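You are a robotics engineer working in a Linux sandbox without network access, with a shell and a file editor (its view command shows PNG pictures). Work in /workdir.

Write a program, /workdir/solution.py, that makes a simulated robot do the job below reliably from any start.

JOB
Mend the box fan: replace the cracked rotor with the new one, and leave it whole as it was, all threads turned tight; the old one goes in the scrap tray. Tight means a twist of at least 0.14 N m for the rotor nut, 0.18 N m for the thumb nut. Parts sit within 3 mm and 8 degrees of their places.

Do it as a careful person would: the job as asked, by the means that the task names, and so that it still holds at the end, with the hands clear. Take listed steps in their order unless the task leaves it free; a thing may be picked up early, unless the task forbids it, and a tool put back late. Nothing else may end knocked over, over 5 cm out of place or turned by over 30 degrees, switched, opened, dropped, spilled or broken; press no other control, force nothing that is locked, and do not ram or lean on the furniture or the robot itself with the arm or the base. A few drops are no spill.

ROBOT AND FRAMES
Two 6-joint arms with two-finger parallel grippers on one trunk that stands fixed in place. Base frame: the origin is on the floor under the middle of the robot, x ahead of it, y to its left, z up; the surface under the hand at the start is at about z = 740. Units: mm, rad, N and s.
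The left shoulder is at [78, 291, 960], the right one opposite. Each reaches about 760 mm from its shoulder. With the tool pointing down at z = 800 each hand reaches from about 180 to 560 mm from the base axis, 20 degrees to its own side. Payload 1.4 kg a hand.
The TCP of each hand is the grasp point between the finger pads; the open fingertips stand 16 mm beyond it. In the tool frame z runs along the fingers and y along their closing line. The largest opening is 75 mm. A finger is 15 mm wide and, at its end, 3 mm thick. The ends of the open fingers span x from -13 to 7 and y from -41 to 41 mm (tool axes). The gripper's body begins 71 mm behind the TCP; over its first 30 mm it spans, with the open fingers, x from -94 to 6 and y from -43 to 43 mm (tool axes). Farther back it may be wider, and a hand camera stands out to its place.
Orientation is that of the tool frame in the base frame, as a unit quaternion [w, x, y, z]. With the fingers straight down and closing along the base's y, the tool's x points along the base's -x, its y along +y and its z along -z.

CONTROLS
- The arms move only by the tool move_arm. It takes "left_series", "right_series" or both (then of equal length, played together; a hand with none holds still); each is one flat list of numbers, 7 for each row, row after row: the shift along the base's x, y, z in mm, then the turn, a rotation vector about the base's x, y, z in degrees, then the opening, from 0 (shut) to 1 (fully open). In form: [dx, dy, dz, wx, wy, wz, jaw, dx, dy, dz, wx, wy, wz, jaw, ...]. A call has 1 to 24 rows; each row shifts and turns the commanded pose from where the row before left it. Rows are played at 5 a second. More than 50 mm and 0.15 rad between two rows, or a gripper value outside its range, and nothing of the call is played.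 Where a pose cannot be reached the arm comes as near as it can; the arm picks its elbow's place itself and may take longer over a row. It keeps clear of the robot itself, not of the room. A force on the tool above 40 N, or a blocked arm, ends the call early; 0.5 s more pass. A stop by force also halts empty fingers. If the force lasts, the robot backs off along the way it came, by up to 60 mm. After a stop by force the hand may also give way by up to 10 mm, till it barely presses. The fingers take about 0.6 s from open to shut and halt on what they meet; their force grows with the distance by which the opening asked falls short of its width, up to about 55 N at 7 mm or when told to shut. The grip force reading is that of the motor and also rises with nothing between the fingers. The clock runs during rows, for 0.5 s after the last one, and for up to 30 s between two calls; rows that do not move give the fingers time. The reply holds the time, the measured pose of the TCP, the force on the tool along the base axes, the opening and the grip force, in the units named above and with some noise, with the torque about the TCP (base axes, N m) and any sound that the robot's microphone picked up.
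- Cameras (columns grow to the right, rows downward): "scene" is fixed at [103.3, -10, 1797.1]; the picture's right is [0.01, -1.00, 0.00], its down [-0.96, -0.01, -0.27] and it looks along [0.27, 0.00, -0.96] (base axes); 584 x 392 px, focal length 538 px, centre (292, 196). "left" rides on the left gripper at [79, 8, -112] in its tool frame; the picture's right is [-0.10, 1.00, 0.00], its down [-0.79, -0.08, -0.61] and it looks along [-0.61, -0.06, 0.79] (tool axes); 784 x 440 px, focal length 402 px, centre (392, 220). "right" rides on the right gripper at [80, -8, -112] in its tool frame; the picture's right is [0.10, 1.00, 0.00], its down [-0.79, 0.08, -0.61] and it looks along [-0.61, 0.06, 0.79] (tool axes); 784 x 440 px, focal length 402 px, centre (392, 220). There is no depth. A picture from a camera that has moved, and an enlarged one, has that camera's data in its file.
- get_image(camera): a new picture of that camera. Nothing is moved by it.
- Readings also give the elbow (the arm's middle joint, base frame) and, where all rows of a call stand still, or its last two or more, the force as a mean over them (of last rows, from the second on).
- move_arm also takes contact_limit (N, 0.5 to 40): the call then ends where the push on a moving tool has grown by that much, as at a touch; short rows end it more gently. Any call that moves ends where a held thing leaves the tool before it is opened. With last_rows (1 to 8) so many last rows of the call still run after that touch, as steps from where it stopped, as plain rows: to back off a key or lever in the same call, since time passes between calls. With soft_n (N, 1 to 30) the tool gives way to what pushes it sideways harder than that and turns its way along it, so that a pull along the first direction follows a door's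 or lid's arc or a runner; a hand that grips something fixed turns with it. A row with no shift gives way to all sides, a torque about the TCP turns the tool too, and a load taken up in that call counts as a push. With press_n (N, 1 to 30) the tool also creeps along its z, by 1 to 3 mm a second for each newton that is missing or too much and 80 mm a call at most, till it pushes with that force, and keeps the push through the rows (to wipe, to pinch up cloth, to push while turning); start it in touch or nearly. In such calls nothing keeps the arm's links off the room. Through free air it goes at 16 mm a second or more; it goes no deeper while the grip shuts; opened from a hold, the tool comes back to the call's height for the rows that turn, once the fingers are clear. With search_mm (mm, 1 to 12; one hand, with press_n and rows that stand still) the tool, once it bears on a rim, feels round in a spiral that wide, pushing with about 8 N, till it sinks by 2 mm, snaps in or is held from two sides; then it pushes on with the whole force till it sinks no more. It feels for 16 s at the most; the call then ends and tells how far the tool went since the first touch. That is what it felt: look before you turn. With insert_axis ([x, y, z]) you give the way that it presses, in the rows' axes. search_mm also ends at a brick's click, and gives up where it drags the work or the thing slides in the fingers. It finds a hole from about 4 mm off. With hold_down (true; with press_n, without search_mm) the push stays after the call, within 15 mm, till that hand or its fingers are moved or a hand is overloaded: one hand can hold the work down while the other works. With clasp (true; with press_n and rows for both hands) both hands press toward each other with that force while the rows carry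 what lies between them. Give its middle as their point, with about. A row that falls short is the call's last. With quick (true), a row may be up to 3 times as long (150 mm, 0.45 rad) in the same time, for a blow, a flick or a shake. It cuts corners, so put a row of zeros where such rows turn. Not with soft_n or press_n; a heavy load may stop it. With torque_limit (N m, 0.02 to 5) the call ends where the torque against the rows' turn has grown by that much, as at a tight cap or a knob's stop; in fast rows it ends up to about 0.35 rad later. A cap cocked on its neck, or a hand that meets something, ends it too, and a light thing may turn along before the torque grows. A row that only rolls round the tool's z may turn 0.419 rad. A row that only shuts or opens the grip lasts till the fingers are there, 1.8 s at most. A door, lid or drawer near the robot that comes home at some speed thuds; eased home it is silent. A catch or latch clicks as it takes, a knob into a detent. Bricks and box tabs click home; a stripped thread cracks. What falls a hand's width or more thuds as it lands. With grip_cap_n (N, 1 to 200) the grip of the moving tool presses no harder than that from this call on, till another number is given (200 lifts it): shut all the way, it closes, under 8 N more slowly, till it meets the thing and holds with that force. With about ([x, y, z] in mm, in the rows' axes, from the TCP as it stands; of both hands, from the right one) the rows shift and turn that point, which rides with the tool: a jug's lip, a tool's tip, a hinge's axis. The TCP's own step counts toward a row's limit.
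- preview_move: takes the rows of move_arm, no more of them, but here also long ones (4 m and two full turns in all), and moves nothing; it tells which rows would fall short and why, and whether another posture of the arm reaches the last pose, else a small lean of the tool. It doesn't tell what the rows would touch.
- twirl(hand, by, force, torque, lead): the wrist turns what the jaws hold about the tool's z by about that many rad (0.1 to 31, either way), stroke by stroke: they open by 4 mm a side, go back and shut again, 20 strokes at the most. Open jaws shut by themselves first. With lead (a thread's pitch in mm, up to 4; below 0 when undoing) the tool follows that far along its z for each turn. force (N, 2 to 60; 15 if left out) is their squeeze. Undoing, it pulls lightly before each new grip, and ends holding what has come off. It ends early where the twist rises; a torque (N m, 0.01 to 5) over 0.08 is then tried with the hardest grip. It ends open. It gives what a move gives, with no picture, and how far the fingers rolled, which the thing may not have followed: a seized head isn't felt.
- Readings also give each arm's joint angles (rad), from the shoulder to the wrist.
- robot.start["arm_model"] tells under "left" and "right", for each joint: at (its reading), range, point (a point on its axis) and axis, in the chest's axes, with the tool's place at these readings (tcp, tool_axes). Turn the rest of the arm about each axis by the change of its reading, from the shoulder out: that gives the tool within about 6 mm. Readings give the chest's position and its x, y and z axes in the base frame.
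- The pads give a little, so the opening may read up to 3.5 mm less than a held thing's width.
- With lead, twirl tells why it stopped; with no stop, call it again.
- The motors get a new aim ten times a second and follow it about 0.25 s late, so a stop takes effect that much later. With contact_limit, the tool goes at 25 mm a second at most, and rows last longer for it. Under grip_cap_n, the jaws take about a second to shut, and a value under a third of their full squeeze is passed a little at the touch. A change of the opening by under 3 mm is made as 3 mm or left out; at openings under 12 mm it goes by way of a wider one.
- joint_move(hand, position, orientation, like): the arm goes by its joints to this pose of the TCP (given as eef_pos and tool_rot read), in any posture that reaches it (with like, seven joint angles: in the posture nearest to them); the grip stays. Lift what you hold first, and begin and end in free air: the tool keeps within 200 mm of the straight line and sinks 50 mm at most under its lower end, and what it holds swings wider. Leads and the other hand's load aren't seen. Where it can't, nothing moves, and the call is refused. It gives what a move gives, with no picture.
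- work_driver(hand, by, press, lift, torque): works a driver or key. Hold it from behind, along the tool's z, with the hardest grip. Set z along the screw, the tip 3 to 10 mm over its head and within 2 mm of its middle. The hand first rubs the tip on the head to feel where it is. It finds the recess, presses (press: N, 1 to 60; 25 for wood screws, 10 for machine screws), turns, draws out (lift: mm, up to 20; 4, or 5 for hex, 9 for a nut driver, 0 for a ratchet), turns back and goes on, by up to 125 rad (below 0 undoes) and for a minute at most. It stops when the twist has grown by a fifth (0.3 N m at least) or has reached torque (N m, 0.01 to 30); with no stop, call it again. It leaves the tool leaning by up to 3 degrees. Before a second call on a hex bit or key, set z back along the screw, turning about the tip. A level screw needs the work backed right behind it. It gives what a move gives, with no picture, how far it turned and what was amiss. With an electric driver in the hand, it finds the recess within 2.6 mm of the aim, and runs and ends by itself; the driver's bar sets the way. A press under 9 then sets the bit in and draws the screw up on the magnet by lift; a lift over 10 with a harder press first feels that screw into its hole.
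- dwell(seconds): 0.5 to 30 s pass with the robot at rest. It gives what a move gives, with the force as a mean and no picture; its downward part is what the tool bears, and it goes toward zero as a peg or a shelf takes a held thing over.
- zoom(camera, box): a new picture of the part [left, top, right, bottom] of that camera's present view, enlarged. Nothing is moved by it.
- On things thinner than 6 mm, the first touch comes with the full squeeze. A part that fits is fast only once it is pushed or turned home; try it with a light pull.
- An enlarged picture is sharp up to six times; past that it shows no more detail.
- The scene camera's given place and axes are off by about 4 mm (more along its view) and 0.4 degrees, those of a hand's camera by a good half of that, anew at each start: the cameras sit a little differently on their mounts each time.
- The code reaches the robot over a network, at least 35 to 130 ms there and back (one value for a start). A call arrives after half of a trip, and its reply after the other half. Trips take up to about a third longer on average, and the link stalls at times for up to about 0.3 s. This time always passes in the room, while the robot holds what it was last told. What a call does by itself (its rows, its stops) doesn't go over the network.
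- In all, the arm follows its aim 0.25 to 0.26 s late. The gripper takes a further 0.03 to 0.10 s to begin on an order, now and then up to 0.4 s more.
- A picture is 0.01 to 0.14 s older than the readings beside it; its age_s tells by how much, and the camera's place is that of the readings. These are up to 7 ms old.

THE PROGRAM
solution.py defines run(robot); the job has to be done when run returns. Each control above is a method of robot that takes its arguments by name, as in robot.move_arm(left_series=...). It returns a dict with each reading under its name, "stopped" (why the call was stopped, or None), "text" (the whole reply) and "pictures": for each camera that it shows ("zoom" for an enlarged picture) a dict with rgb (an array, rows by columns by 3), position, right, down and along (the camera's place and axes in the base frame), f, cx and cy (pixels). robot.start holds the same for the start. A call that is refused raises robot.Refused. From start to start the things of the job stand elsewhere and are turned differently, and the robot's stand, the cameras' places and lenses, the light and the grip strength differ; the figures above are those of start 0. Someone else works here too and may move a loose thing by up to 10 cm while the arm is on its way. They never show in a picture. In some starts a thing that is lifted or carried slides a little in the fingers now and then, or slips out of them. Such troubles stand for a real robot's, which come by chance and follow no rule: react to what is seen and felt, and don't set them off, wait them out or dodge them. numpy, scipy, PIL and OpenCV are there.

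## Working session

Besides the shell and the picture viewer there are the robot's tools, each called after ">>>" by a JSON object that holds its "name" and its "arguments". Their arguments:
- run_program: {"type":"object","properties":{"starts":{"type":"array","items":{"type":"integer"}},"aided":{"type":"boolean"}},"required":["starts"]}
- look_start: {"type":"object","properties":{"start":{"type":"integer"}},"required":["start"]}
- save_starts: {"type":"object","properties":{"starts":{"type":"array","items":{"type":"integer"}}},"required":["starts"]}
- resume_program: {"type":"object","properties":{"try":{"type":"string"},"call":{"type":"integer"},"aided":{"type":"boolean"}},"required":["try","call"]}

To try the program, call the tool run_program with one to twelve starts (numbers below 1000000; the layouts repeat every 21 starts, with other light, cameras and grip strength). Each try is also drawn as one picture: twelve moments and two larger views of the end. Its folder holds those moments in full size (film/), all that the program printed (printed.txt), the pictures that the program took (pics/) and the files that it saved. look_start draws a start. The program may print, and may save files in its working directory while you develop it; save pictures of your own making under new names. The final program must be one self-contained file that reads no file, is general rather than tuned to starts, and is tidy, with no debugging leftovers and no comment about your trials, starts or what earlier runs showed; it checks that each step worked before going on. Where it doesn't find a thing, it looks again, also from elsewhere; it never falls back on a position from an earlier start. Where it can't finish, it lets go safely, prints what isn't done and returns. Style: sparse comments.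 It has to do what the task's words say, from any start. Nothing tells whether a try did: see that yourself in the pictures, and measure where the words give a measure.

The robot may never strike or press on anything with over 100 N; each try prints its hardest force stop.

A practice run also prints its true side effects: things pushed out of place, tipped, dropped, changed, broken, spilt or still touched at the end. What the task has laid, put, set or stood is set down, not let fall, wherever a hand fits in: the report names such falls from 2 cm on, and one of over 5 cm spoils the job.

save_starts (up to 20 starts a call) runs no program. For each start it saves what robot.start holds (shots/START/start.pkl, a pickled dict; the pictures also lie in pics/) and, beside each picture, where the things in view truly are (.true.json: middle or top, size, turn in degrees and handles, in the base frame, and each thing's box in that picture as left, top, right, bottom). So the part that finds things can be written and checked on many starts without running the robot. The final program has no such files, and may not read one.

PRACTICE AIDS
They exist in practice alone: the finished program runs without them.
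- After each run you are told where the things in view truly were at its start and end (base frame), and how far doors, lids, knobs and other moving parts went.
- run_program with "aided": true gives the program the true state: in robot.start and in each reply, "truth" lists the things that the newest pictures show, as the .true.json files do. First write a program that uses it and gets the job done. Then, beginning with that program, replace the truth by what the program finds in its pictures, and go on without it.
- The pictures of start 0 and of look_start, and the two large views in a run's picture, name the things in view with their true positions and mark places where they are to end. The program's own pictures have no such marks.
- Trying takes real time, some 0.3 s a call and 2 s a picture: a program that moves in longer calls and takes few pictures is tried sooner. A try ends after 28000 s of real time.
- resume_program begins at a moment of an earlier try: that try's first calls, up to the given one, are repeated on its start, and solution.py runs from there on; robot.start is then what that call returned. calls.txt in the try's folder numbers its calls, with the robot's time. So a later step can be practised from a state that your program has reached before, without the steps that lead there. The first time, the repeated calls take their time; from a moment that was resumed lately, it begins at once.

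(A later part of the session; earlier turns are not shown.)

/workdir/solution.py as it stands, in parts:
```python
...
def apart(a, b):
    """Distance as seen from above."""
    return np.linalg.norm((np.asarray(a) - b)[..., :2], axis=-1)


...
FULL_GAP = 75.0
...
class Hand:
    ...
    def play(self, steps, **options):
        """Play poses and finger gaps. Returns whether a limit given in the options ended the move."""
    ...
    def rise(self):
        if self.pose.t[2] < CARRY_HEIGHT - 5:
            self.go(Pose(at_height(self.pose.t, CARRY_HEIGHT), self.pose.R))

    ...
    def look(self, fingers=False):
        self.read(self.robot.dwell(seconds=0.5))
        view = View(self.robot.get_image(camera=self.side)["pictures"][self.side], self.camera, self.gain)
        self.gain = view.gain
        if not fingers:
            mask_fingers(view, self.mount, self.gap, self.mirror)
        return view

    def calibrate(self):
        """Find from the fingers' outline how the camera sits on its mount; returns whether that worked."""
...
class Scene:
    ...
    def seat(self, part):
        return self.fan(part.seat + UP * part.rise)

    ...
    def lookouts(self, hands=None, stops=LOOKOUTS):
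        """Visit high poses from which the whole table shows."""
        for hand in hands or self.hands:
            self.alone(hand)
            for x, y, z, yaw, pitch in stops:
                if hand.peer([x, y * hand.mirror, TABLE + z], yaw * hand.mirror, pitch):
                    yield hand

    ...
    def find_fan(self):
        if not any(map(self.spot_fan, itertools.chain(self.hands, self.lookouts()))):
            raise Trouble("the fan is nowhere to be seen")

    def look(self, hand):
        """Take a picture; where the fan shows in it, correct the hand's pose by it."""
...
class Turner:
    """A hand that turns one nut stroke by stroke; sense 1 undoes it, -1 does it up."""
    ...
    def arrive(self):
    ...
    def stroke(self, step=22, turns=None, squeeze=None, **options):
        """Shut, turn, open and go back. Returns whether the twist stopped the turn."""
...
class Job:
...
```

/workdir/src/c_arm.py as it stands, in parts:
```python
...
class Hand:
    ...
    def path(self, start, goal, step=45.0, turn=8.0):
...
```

View /workdir/runs/046_start504/film.png

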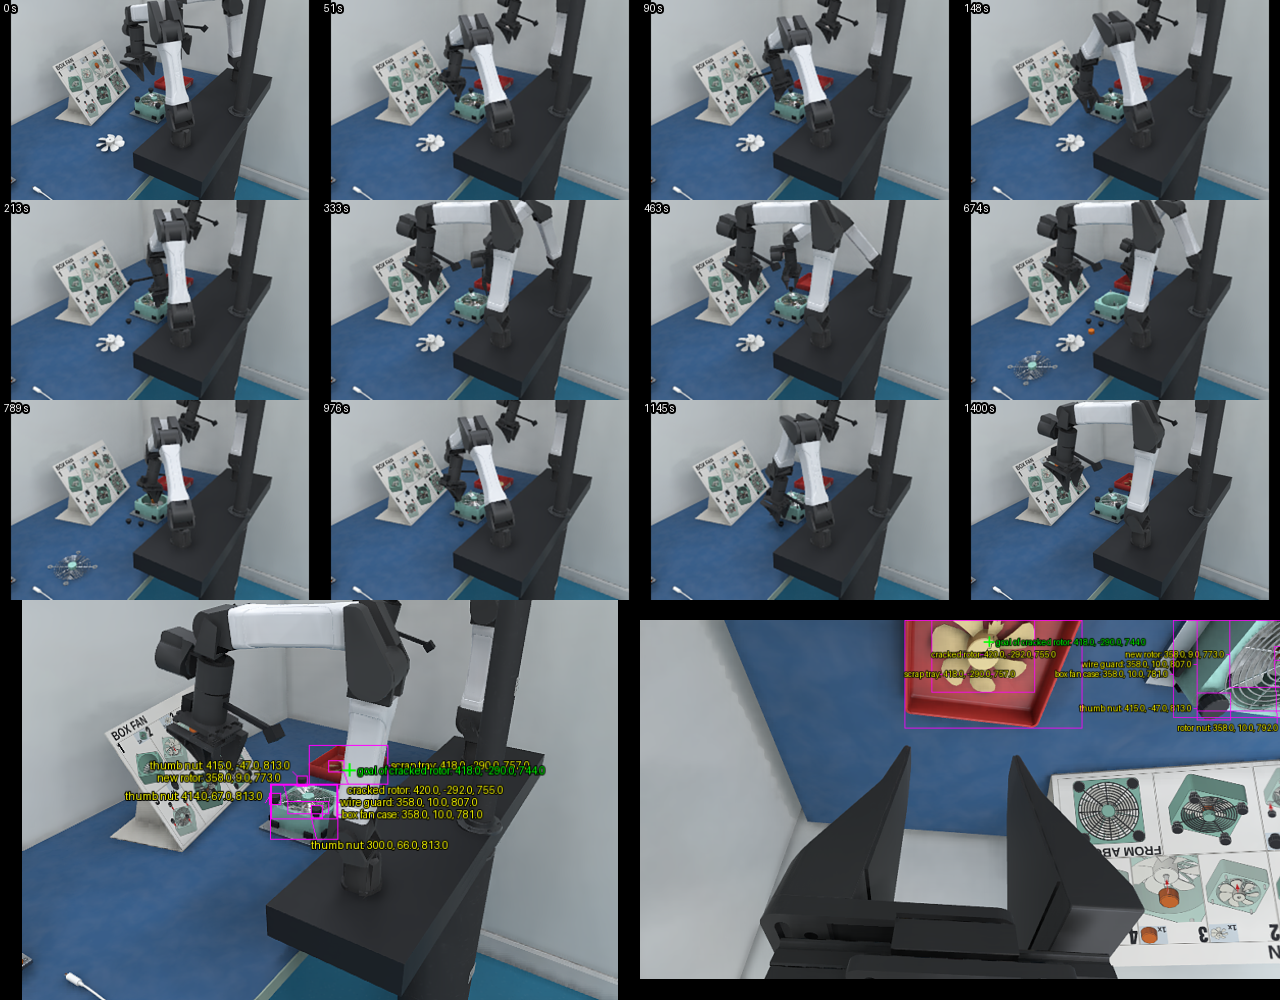

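```bash
cd /workdir && cat mont2.py; ls runs/046_start504/pics | grep png | tail -5; ls runs/046_start504/pics | grep -c png
```

```text
import sys,glob,os
from dev import *
name,a,b,cols,scale=sys.argv[1],int(sys.argv[2]),int(sys.argv[3]),int(sys.argv[4]),float(sys.argv[5])
fs=sorted([f for f in glob.glob('runs/%s/pics/*.png'%name) if a<=int(os.path.basename(f).split('_')[0])<=b],key=lambda f:int(os.path.basename(f).split('_')[0]))
ims=[]
for f in fs:
    im=np.array(Image.open(f).convert('RGB')); cv2.putText(im,os.path.basename(f)[:-4],(5,30),0,1,(255,255,0),2); ims.append(im)
save(ims,cols=cols,scale=scale); print(len(ims))
880_right.png
886_right.png
891_right.png
896_right.png
900_right.png
207
```

```bash
cd /workdir && python3 mont2.py 046_start504 880 900 3 0.6
```

```text
5
```

View /workdir/view/a.png

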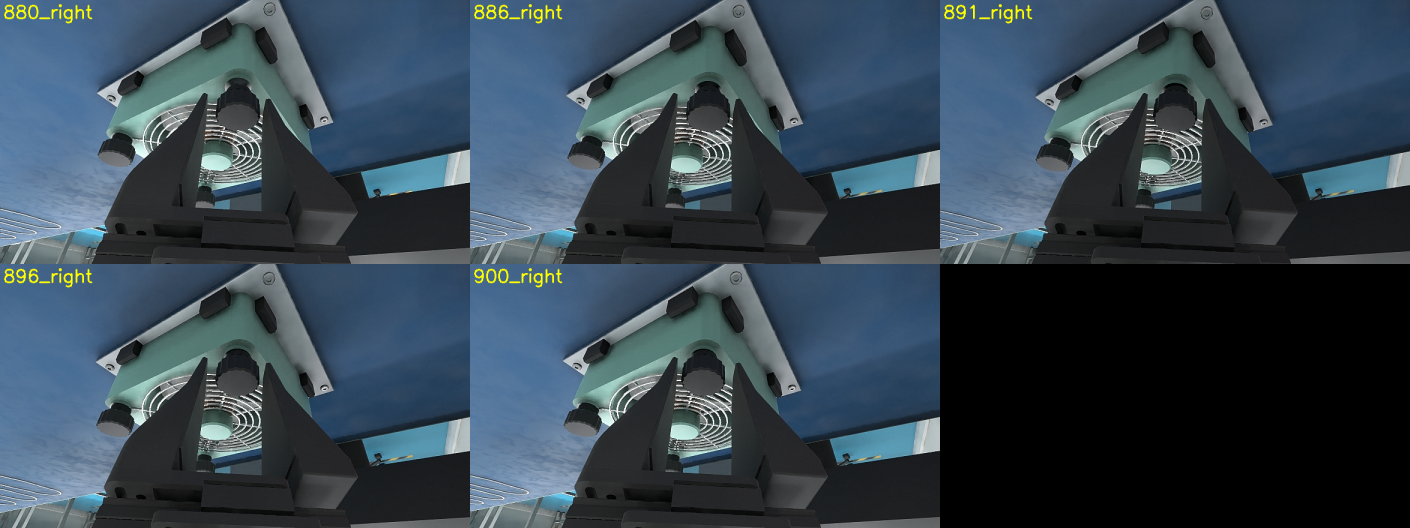

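```bash
cd /workdir && cat build.sh; sed -n 1,80p src/hooks.py 2>/dev/null || sed -n 1,80p hooks.py; cat runs/046_start500/printed.txt; for s in 503 504 500; do tail -1 runs/046_start$s/calls.txt; done
```

```text
#!/bin/bash
# build.sh clean | build.sh dev ["extra python"]
cd /workdir
cat src/a_core.py src/b_models.py src/c_arm.py src/d_scene.py src/e_job.py > solution.py
if [ "$1" != clean ]; then cat hooks.py >> solution.py; echo "$2" >> solution.py; fi
python -c "import solution" && wc -l solution.py


# ================================================================ dev hooks
import pickle, time, traceback, os
np.set_printoptions(precision=1, suppress=True, linewidth=200)
RESUME = None
STOP_AFTER = None
class _D: calls = 0; truth = []; t = 0; log = []; job = None; fits = []; step = -1; t0 = time.time(); last = None; states = {}
def _say(*a):
    with open('trace.txt', 'a') as f: print('%4d %6.1f' % (_D.calls, _D.t), *a, file=f)
class _Proxy:
    def __init__(s, r): s.r = r; s.start = r.start; s.Refused = r.Refused
    def __getattr__(s, name):
        f = getattr(s.r, name)
        def call(**kw):
            r = f(**kw); _D.calls += 1; _D.t = r.get('t', _D.t); _D.last = r
            if 'truth' in r and name == 'get_image': _D.truth = r['truth']
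            if name == 'move_arm':
                side = 'left' if 'left_series' in kw else 'right'
                ex = [l for l in r['text'].split('\n') if l and not l.startswith(('left_', 'right_', 't:', 'chest')) and 'joints allow' not in l]
                rows = np.reshape(kw[side + '_series'], (-1, 7))
                _say('   mv', side[0], len(rows), rows[:, :6].sum(0), 'jaw %.0f' % (rows[-1, 6] * 75), {k: v for k, v in kw.items() if 'series' not in k} or '', 'F', np.array(r[side + '_wrist_force']), 'Tz', r[side + '_wrist_torque'][2], 'gap', r[side + '_opening'], r[side + '_grasp_force'], ex or '')
            return r
        return call
def _true(part, near):
    case = [t for t in _D.truth if t['name'] == 'box fan case']
    if case: _D.case = case[0]
    if not hasattr(_D, 'case'): return None
    c = np.array(_D.case['centre']) * [1, 1, 0]
    name = 'thumb nut' if 'thumb' in part.name else {'guard': 'wire guard'}.get(part.name, part.name)
    T = [t for t in _D.truth if t['name'] == name and 'centre' in t]
    if not T: return None
    t = min(T, key=lambda t: np.linalg.norm(np.array(t['centre']) - c - [0, 0, TABLE] - near))
    return np.array(t['centre']) - c - [0, 0, TABLE], t['yaw'], t['tilt']
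def _cmp(part):
    fan = _D.job.scene.fan; p = fan.inverse() @ part.pose; mid = p(UP * part.height / 2); t = _true(part, mid)
    return '%s at %s yaw %.1f tilt %.1f' % (part.name, p.t, p.yaw, p.tilt) + (' | est-true %s yaw %s tilt %s' % (mid - t[0], t[1], t[2]) if t else '')
def _pp(p): return None if p is None else (p.t, p.R)
_Fit0 = Fit.__init__
def _fit(s, view, model, *a, **k):
    _Fit0(s, view, model, *a, **k); _D.fits.append(s)
Fit.__init__ = _fit
def _fs(): r = ' '.join('%d/%d' % (f.good, f.visible) for f in _D.fits[-3:]); _D.fits = []; return r
_look0 = Scene.look
def _look(s, hand):
    before = hand.pose; _D.fits = []
    v = _look0(s, hand); st = before.step_to(hand.pose, before.t)
    _say('look', hand.side[0], 'at', s.fan.inverse()(hand.pose.t), 'yaw %.0f' % tool_yaw(hand.pose), v.shows_fan, _fs(), 'innov', st[:3], np.degrees(st[3:]))
    _D.log.append(dict(call=_D.calls, side=hand.side, camera=_pp(v.camera), pose=_pp(hand.pose), before=_pp(before), reading=_pp(hand.reading), joints=hand.joints, mount=_pp(hand.mount), gap=hand.gap, gain=v.gain, truth=_D.truth, fan=_pp(s.fan), shows=v.shows_fan, step=_D.step,
                       part=None if not hand.part else s.parts.index(hand.part), hold=_pp(hand.hold), parts=[(_pp(p.pose), p.mounted, p.lost, p.rise) for p in s.parts]))
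    return v
Scene.look = _look
_loc0 = Scene.locate
def _loc(s, view, part):
    r = _loc0(s, view, part); _say('  locate', bool(r), _fs(), _cmp(part) if part.pose is not None else part.name); _D.log and _D.log[-1].setdefault('locate', (s.parts.index(part), _pp(part.pose), bool(r))); return r
Scene.locate = _loc
_ins0 = Scene.inspect
def _ins(s, view, hand):
    r = _ins0(s, view, hand); h = standing([0, 0, 0], tool_yaw(hand.pose)).inverse() @ Pose(R=hand.pose.R) @ hand.hold
    _say('  inspect', r, _fs(), 'hold', h(UP * hand.part.grip), np.degrees(h.R[:2, 2]), _cmp(hand.part)); _D.log[-1]['inspect'] = (s.parts.index(hand.part), _pp(hand.part.pose), r); return r
Scene.inspect = _ins
_g0 = Scene.gauge
def _g(s, view, nut):
    r = _g0(s, view, nut); t = _true(nut, nut.seat)
    _say('  gauge', r if r is None else round(r, 2), 'count %.2f' % nut.rise, _fs(), 'true', t); _D.log[-1]['gauge'] = (s.parts.index(nut), nut.rise, r); return r
Scene.gauge = _g
def _wrap(cls, name):
    f = getattr(cls, name)
    def g(s, *a, **k):
        _say('>>', name, *[getattr(x, 'name', None) or getattr(x, 'side', None) or (np.round(x, 1) if isinstance(x, (float, int, np.ndarray)) else '') for x in a])
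        try: return f(s, *a, **k)
        except Trouble as e:
            if not hasattr(e, 'said'): e.said = 1; _say('!! TROUBLE', e); print('  [call %d, t %.0f, step %d]' % (_D.calls, _D.t, _D.step), end=' ')
            raise
    g.__name__ = name; setattr(cls, name, g)
for _n in [n for n in ('pick', 'draw_off', 'set_down', 'park', 'insert', 'loosen', 'tighten', 'scrap', 'recover', 'take_off', 'put_on', 'prepare', 'right', 'finish') if hasattr(Job, n)]: _wrap(Job, _n)
_wrap(Scene, 'search')
_lg0 = Hand.let_go
def _lg(s):
    p = s.part; _lg0(s); _say('  let go', p.name, _D.job.scene.fan.inverse()(p.pose.t))
Trouble: the fourth thumb nut is still fast
Trouble: there is no room for the guard
Trouble: the first thumb nut is not where it was
The fan is mended.
924 1522.7 s move_arm
847 1399.6 s move_arm
978 1535.4 s move_arm
```

```bash
cd /workdir && cat > probe.py <<'E'


class _P:
    def __init__(s, r): s.r = r; s.start = r.start; s.truth = []; s.tz = 0
    def __getattr__(s, name):
        f = getattr(s.r, name)
        def call(**kw):
            r = f(**kw)
            if 'truth' in r and name == 'get_image': s.truth = r['truth']
            if kw.get('torque_limit'): s.last = r
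            return r
        return call

def run(robot):
    robot = _P(robot)
    job = Job(robot); job.prepare = None
    for hand in job.hands:
        hand.play([FULL_GAP, FULL_GAP]); hand.calibrate()
    scene = job.scene
    scene.find_fan()
    for hand in job.hands: scene.look(hand)
    for _ in zip(range(4), scene.lookouts()): scene.look(_[1])
    def true(nut):
        T = [t for t in robot.truth if t['name'] == 'thumb nut' and 'centre' in t]
        t = min(T, key=lambda t: apart(np.array(t['centre']), scene.seat(nut)))
        return t['centre'], t['yaw']
    for nut in scene.thumb_nuts:
        turner = Turner(scene, nut, -1); turner.arrive()
        before = true(nut)
        stopped = turner.stroke(4, None, 8, torque_limit=0.45)
        scene.look(turner.hand)
        print(nut.name, 'before', before, 'after', true(nut), 'stopped by twist', stopped, robot.last[turner.hand.side + '_wrist_torque'])
        turner.hand.rise()
E
cat old/solution_046.py probe.py > solution.py; python3 -c "import solution"
```

```text
(no output)
```

>>> {"name": "resume_program", "arguments": {"try": "046_start503", "call": 924, "aided": true}}

```text
start 503: the program ran to its end; ended at 1642 s after 99 calls; force stops 0; side effects: none; picture: runs/047_start503/film.png
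truly, at the start (base frame, mm): new rotor middle [487.0, 184.0, 751.0], turned -91.0 degrees; wire guard middle [458.0, 10.0, 807.0], turned -90.0 degrees; rotor nut middle [458.0, 10.0, 792.0], turned -90.0 degrees; thumb nut middle [401.0, 67.0, 813.0], turned -90.0 degrees; thumb nut middle [515.0, 67.0, 813.0], turned -90.0 degrees; thumb nut middle [401.0, -47.0, 813.0], turned -90.0 degrees; thumb nut middle [515.0, -47.0, 813.0], turned -90.0 degrees; cracked rotor middle [458.0, 10.0, 773.0], turned -90.0 degrees; scrap tray top [518.0, -290.0, 744.0], turned -90.0 degrees; box fan case middle [458.0, 10.0, 781.0], turned -90.0 degrees; scrap tray middle [518.0, -290.0, 757.0], turned -90.0 degrees
truly, at the end (base frame, mm): new rotor middle [458.0, 10.0, 773.0], turned -97.0 degrees; wire guard middle [458.0, 11.0, 807.0], turned -91.0 degrees; rotor nut middle [458.0, 10.0, 792.0], turned 120.0 degrees; thumb nut middle [401.0, 68.0, 813.0], turned -115.0 degrees; thumb nut middle [515.0, 67.0, 813.0], turned 96.0 degrees; thumb nut middle [400.0, -46.0, 813.0], turned -116.0 degrees; thumb nut middle [514.0, -47.0, 813.0], turned 118.0 degrees; box fan case middle [458.0, 10.0, 781.0], turned -90.0 degrees; scrap tray middle [518.0, -290.0, 757.0], turned -90.0 degrees; box fan leaflet middle [783.0, 101.0, 873.0], turned -86.0 degrees
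first thumb nut before ([515.0, 67.0, 813.0], 104.0) after ([515.0, 66.0, 813.0], 96.0) stopped by twist True [-0.07, -0.19, -0.07]
second thumb nut before ([401.0, 66.0, 813.0], -108.0) after ([401.0, 67.0, 813.0], -115.0) stopped by twist True [0.13, 0.02, -0.02]
third thumb nut before ([401.0, -47.0, 813.0], -107.0) after ([401.0, -47.0, 813.0], -115.0) stopped by twist True [0.01, 0.1, -0.04]
fourth thumb nut before ([515.0, -47.0, 813.0], 125.0) after ([514.0, -47.0, 813.0], 118.0) stopped by twist True [-0.09, 0.22, -0.04]
```

>>> {"name": "resume_program", "arguments": {"try": "046_start504", "call": 847, "aided": true}}

```text
start 504: the program ran to its end; ended at 1524 s after 107 calls; force stops 0; side effects: none; picture: runs/048_start504/film.png
truly, at the start (base frame, mm): new rotor middle [364.0, 324.0, 751.0], turned -42.0 degrees; wire guard middle [358.0, 10.0, 807.0], turned -90.0 degrees; rotor nut middle [358.0, 10.0, 792.0], turned -90.0 degrees; thumb nut middle [301.0, 67.0, 813.0], turned -90.0 degrees; thumb nut middle [415.0, 67.0, 813.0], turned -90.0 degrees; thumb nut middle [301.0, -47.0, 813.0], turned -90.0 degrees; thumb nut middle [415.0, -47.0, 813.0], turned -90.0 degrees; cracked rotor middle [358.0, 10.0, 773.0], turned -90.0 degrees; scrap tray top [418.0, -290.0, 744.0], turned -90.0 degrees; box fan case middle [358.0, 10.0, 781.0], turned -90.0 degrees; scrap tray middle [418.0, -290.0, 757.0], turned -90.0 degrees; box fan leaflet middle [663.0, 91.0, 873.0], turned -76.0 degrees
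truly, at the end (base frame, mm): new rotor middle [358.0, 9.0, 773.0], turned -91.0 degrees; wire guard middle [358.0, 10.0, 807.0], turned -90.0 degrees; rotor nut middle [358.0, 10.0, 792.0], turned -78.0 degrees; thumb nut middle [301.0, 67.0, 813.0], turned -114.0 degrees; thumb nut middle [415.0, 66.0, 813.0], turned -114.0 degrees; thumb nut middle [300.0, -47.0, 813.0], turned -119.0 degrees; thumb nut middle [414.0, -48.0, 813.0], turned -115.0 degrees; box fan case middle [358.0, 10.0, 781.0], turned -90.0 degrees; scrap tray middle [418.0, -290.0, 757.0], turned -90.0 degrees; box fan leaflet middle [663.0, 91.0, 873.0], turned -76.0 degrees
first thumb nut before ([414.0, 67.0, 813.0], -106.0) after ([416.0, 66.0, 813.0], -114.0) stopped by twist True [-0.09, -0.13, -0.01]
second thumb nut before ([302.0, 67.0, 813.0], -112.0) after ([302.0, 68.0, 813.0], -114.0) stopped by twist True [-0.03, -0.05, -0.11]
third thumb nut before ([301.0, -46.0, 813.0], -113.0) after ([300.0, -46.0, 813.0], -120.0) stopped by twist True [-0.14, 0.21, -0.01]
fourth thumb nut before ([414.0, -47.0, 813.0], -108.0) after ([414.0, -48.0, 813.0], -115.0) stopped by twist True [-0.13, 0.09, 0.0]
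```

```bash
cd /workdir && python3 mont2.py 046_start503 500 600 6 0.3
```

```text
22
```

View /workdir/view/a.png

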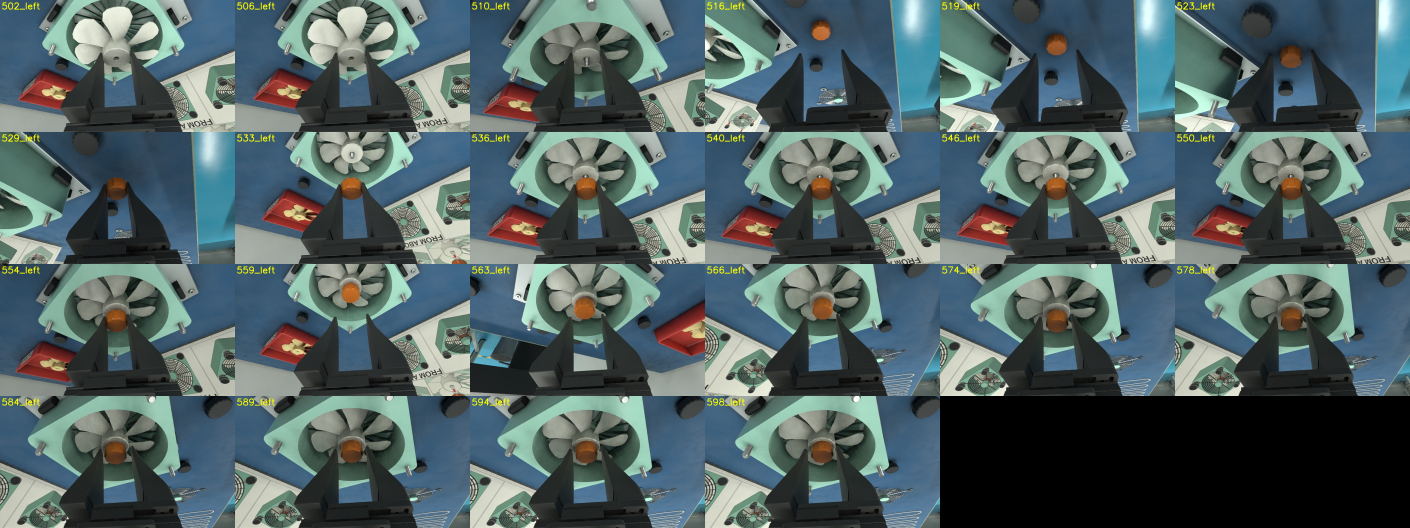

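```bash
cd /workdir && python3 - <<'E'
import glob,os
calls=[l.split() for l in open('runs/046_start503/calls.txt')]
g=[c for c in calls if c[-1]=='get_image']
fs=sorted([os.path.basename(f) for f in glob.glob('runs/046_start503/pics/*.png')],key=lambda f:int(f.split('_')[0]))
print(len(g),len(fs),fs[:5])
off=len(fs)-len(g)
for f,c in zip(fs[off:],g):
    if 590<int(f.split('_')[0])<625: print(f,c)
i=[k for k,c in enumerate(calls) if c[0].isdigit() and 555<=int(c[0])<=590]
print([' '.join(calls[k]) for k in i])
E
python3 mont2.py 046_start503 594 625 6 0.3
```

```text
214 217 ['000_scene.png', '000_left.png', '000_right.png', '002_left.png', '004_right.png']
594_left.png ['541', '901.4', 's', 'get_image']
598_left.png ['545', '907.4', 's', 'get_image']
605_left.png ['551', '917.0', 's', 'get_image']
608_left.png ['554', '919.3', 's', 'get_image']
611_left.png ['557', '922.4', 's', 'get_image']
619_left.png ['565', '929.4', 's', 'get_image']
623_left.png ['569', '934.9', 's', 'get_image']
['555 921.2 s move_arm', '556 922.3 s dwell', '557 922.4 s get_image', '558 923.4 s move_arm', '559 924.2 s move_arm', '560 925.1 s move_arm', '561 925.9 s move_arm', '562 927.1 s move_arm', '563 928.1 s move_arm', '564 929.2 s dwell', '565 929.4 s get_image', '566 930.8 s move_arm', '567 933.5 s move_arm', '568 934.6 s dwell', '569 934.9 s get_image', '570 936.1 s move_arm', '571 937.2 s dwell', '572 937.3 s get_image', '573 940.5 s move_arm', '574 941.6 s dwell', '575 941.7 s get_image', '576 945.0 s move_arm', '577 946.1 s dwell', '578 946.2 s get_image', '579 950.1 s move_arm', '580 953.2 s move_arm', '581 955.6 s move_arm', '582 956.7 s dwell', '583 956.8 s get_image', '584 957.9 s move_arm', '585 959.0 s dwell', '586 959.1 s get_image', '587 961.1 s move_arm', '588 962.2 s dwell',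 '589 962.3 s get_image', '590 963.5 s move_arm']
7
```

View /workdir/view/a.png

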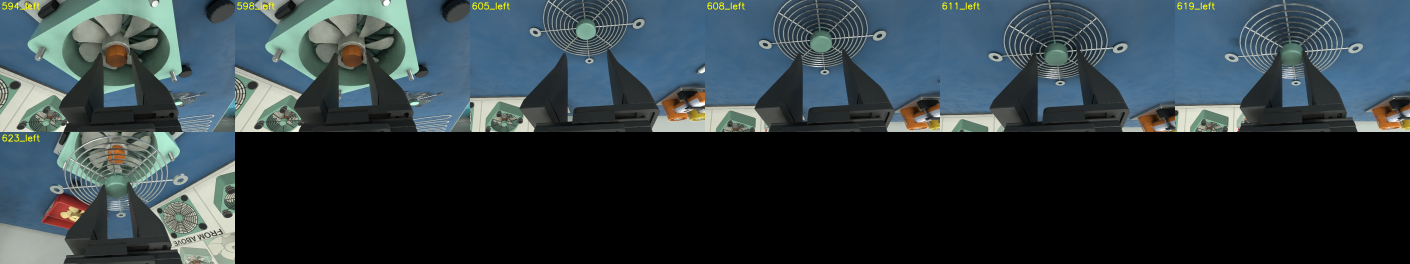

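```bash
cd /workdir && sed -e "s/'thumb nut' and/'rotor nut' and/" -e "s/for nut in scene.thumb_nuts:/for nut in [scene.rotor_nut]:/" -e "s/torque_limit=0.45/torque_limit=0.36/" -e "s/    scene = job.scene/    scene = job.scene\n    for hand in job.hands: hand.rise(); hand.rest()/" probe.py > probe2.py && cat old/solution_046.py probe2.py > solution.py; python3 -c "import solution"
```

```text
(no output)
```

>>> {"name": "resume_program", "arguments": {"try": "046_start503", "call": 551, "aided": true}}

```text
start 503: the program ran to its end; ended at 969 s after 45 calls; force stops 0; side effects: none; picture: runs/049_start503/film.png
truly, at the start (base frame, mm): new rotor middle [487.0, 184.0, 751.0], turned -91.0 degrees; wire guard middle [458.0, 10.0, 807.0], turned -90.0 degrees; rotor nut middle [458.0, 10.0, 792.0], turned -90.0 degrees; thumb nut middle [401.0, 67.0, 813.0], turned -90.0 degrees; thumb nut middle [515.0, 67.0, 813.0], turned -90.0 degrees; thumb nut middle [401.0, -47.0, 813.0], turned -90.0 degrees; thumb nut middle [515.0, -47.0, 813.0], turned -90.0 degrees; cracked rotor middle [458.0, 10.0, 773.0], turned -90.0 degrees; scrap tray top [518.0, -290.0, 744.0], turned -90.0 degrees; box fan case middle [458.0, 10.0, 781.0], turned -90.0 degrees; scrap tray middle [518.0, -290.0, 757.0], turned -90.0 degrees
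truly, at the end (base frame, mm): new rotor middle [458.0, 10.0, 773.0], turned -96.0 degrees; wire guard middle [410.0, 361.0, 747.0], turned -36.0 degrees; rotor nut middle [458.0, 10.0, 792.0], turned 121.0 degrees; thumb nut middle [328.0, 37.0, 750.0], turned -118.0 degrees; thumb nut middle [376.0, 162.0, 750.0], turned -136.0 degrees; thumb nut middle [324.0, -49.0, 750.0], turned -29.0 degrees; thumb nut middle [451.0, -145.0, 750.0], turned 100.0 degrees; cracked rotor middle [520.0, -290.0, 755.0], turned -124.0 degrees; scrap tray top [518.0, -290.0, 744.0], turned -90.0 degrees; box fan case middle [458.0, 10.0, 781.0], turned -89.0 degrees; scrap tray middle [518.0, -290.0, 757.0], turned -90.0 degrees; box fan leaflet middle [783.0, 101.0, 873.0], turned -86.0 degrees
rotor nut before ([458.0, 10.0, 792.0], 121.0) after ([458.0, 10.0, 792.0], 121.0) stopped by twist True [0.04, 0.11, -0.06]
```

```bash
cd /workdir && ./build.sh clean && cmp solution.py old/solution_046.py && echo restored; python3 mont2.py 046_start500 150 300 7 0.26
```

```text
1763 solution.py
restored
31
```

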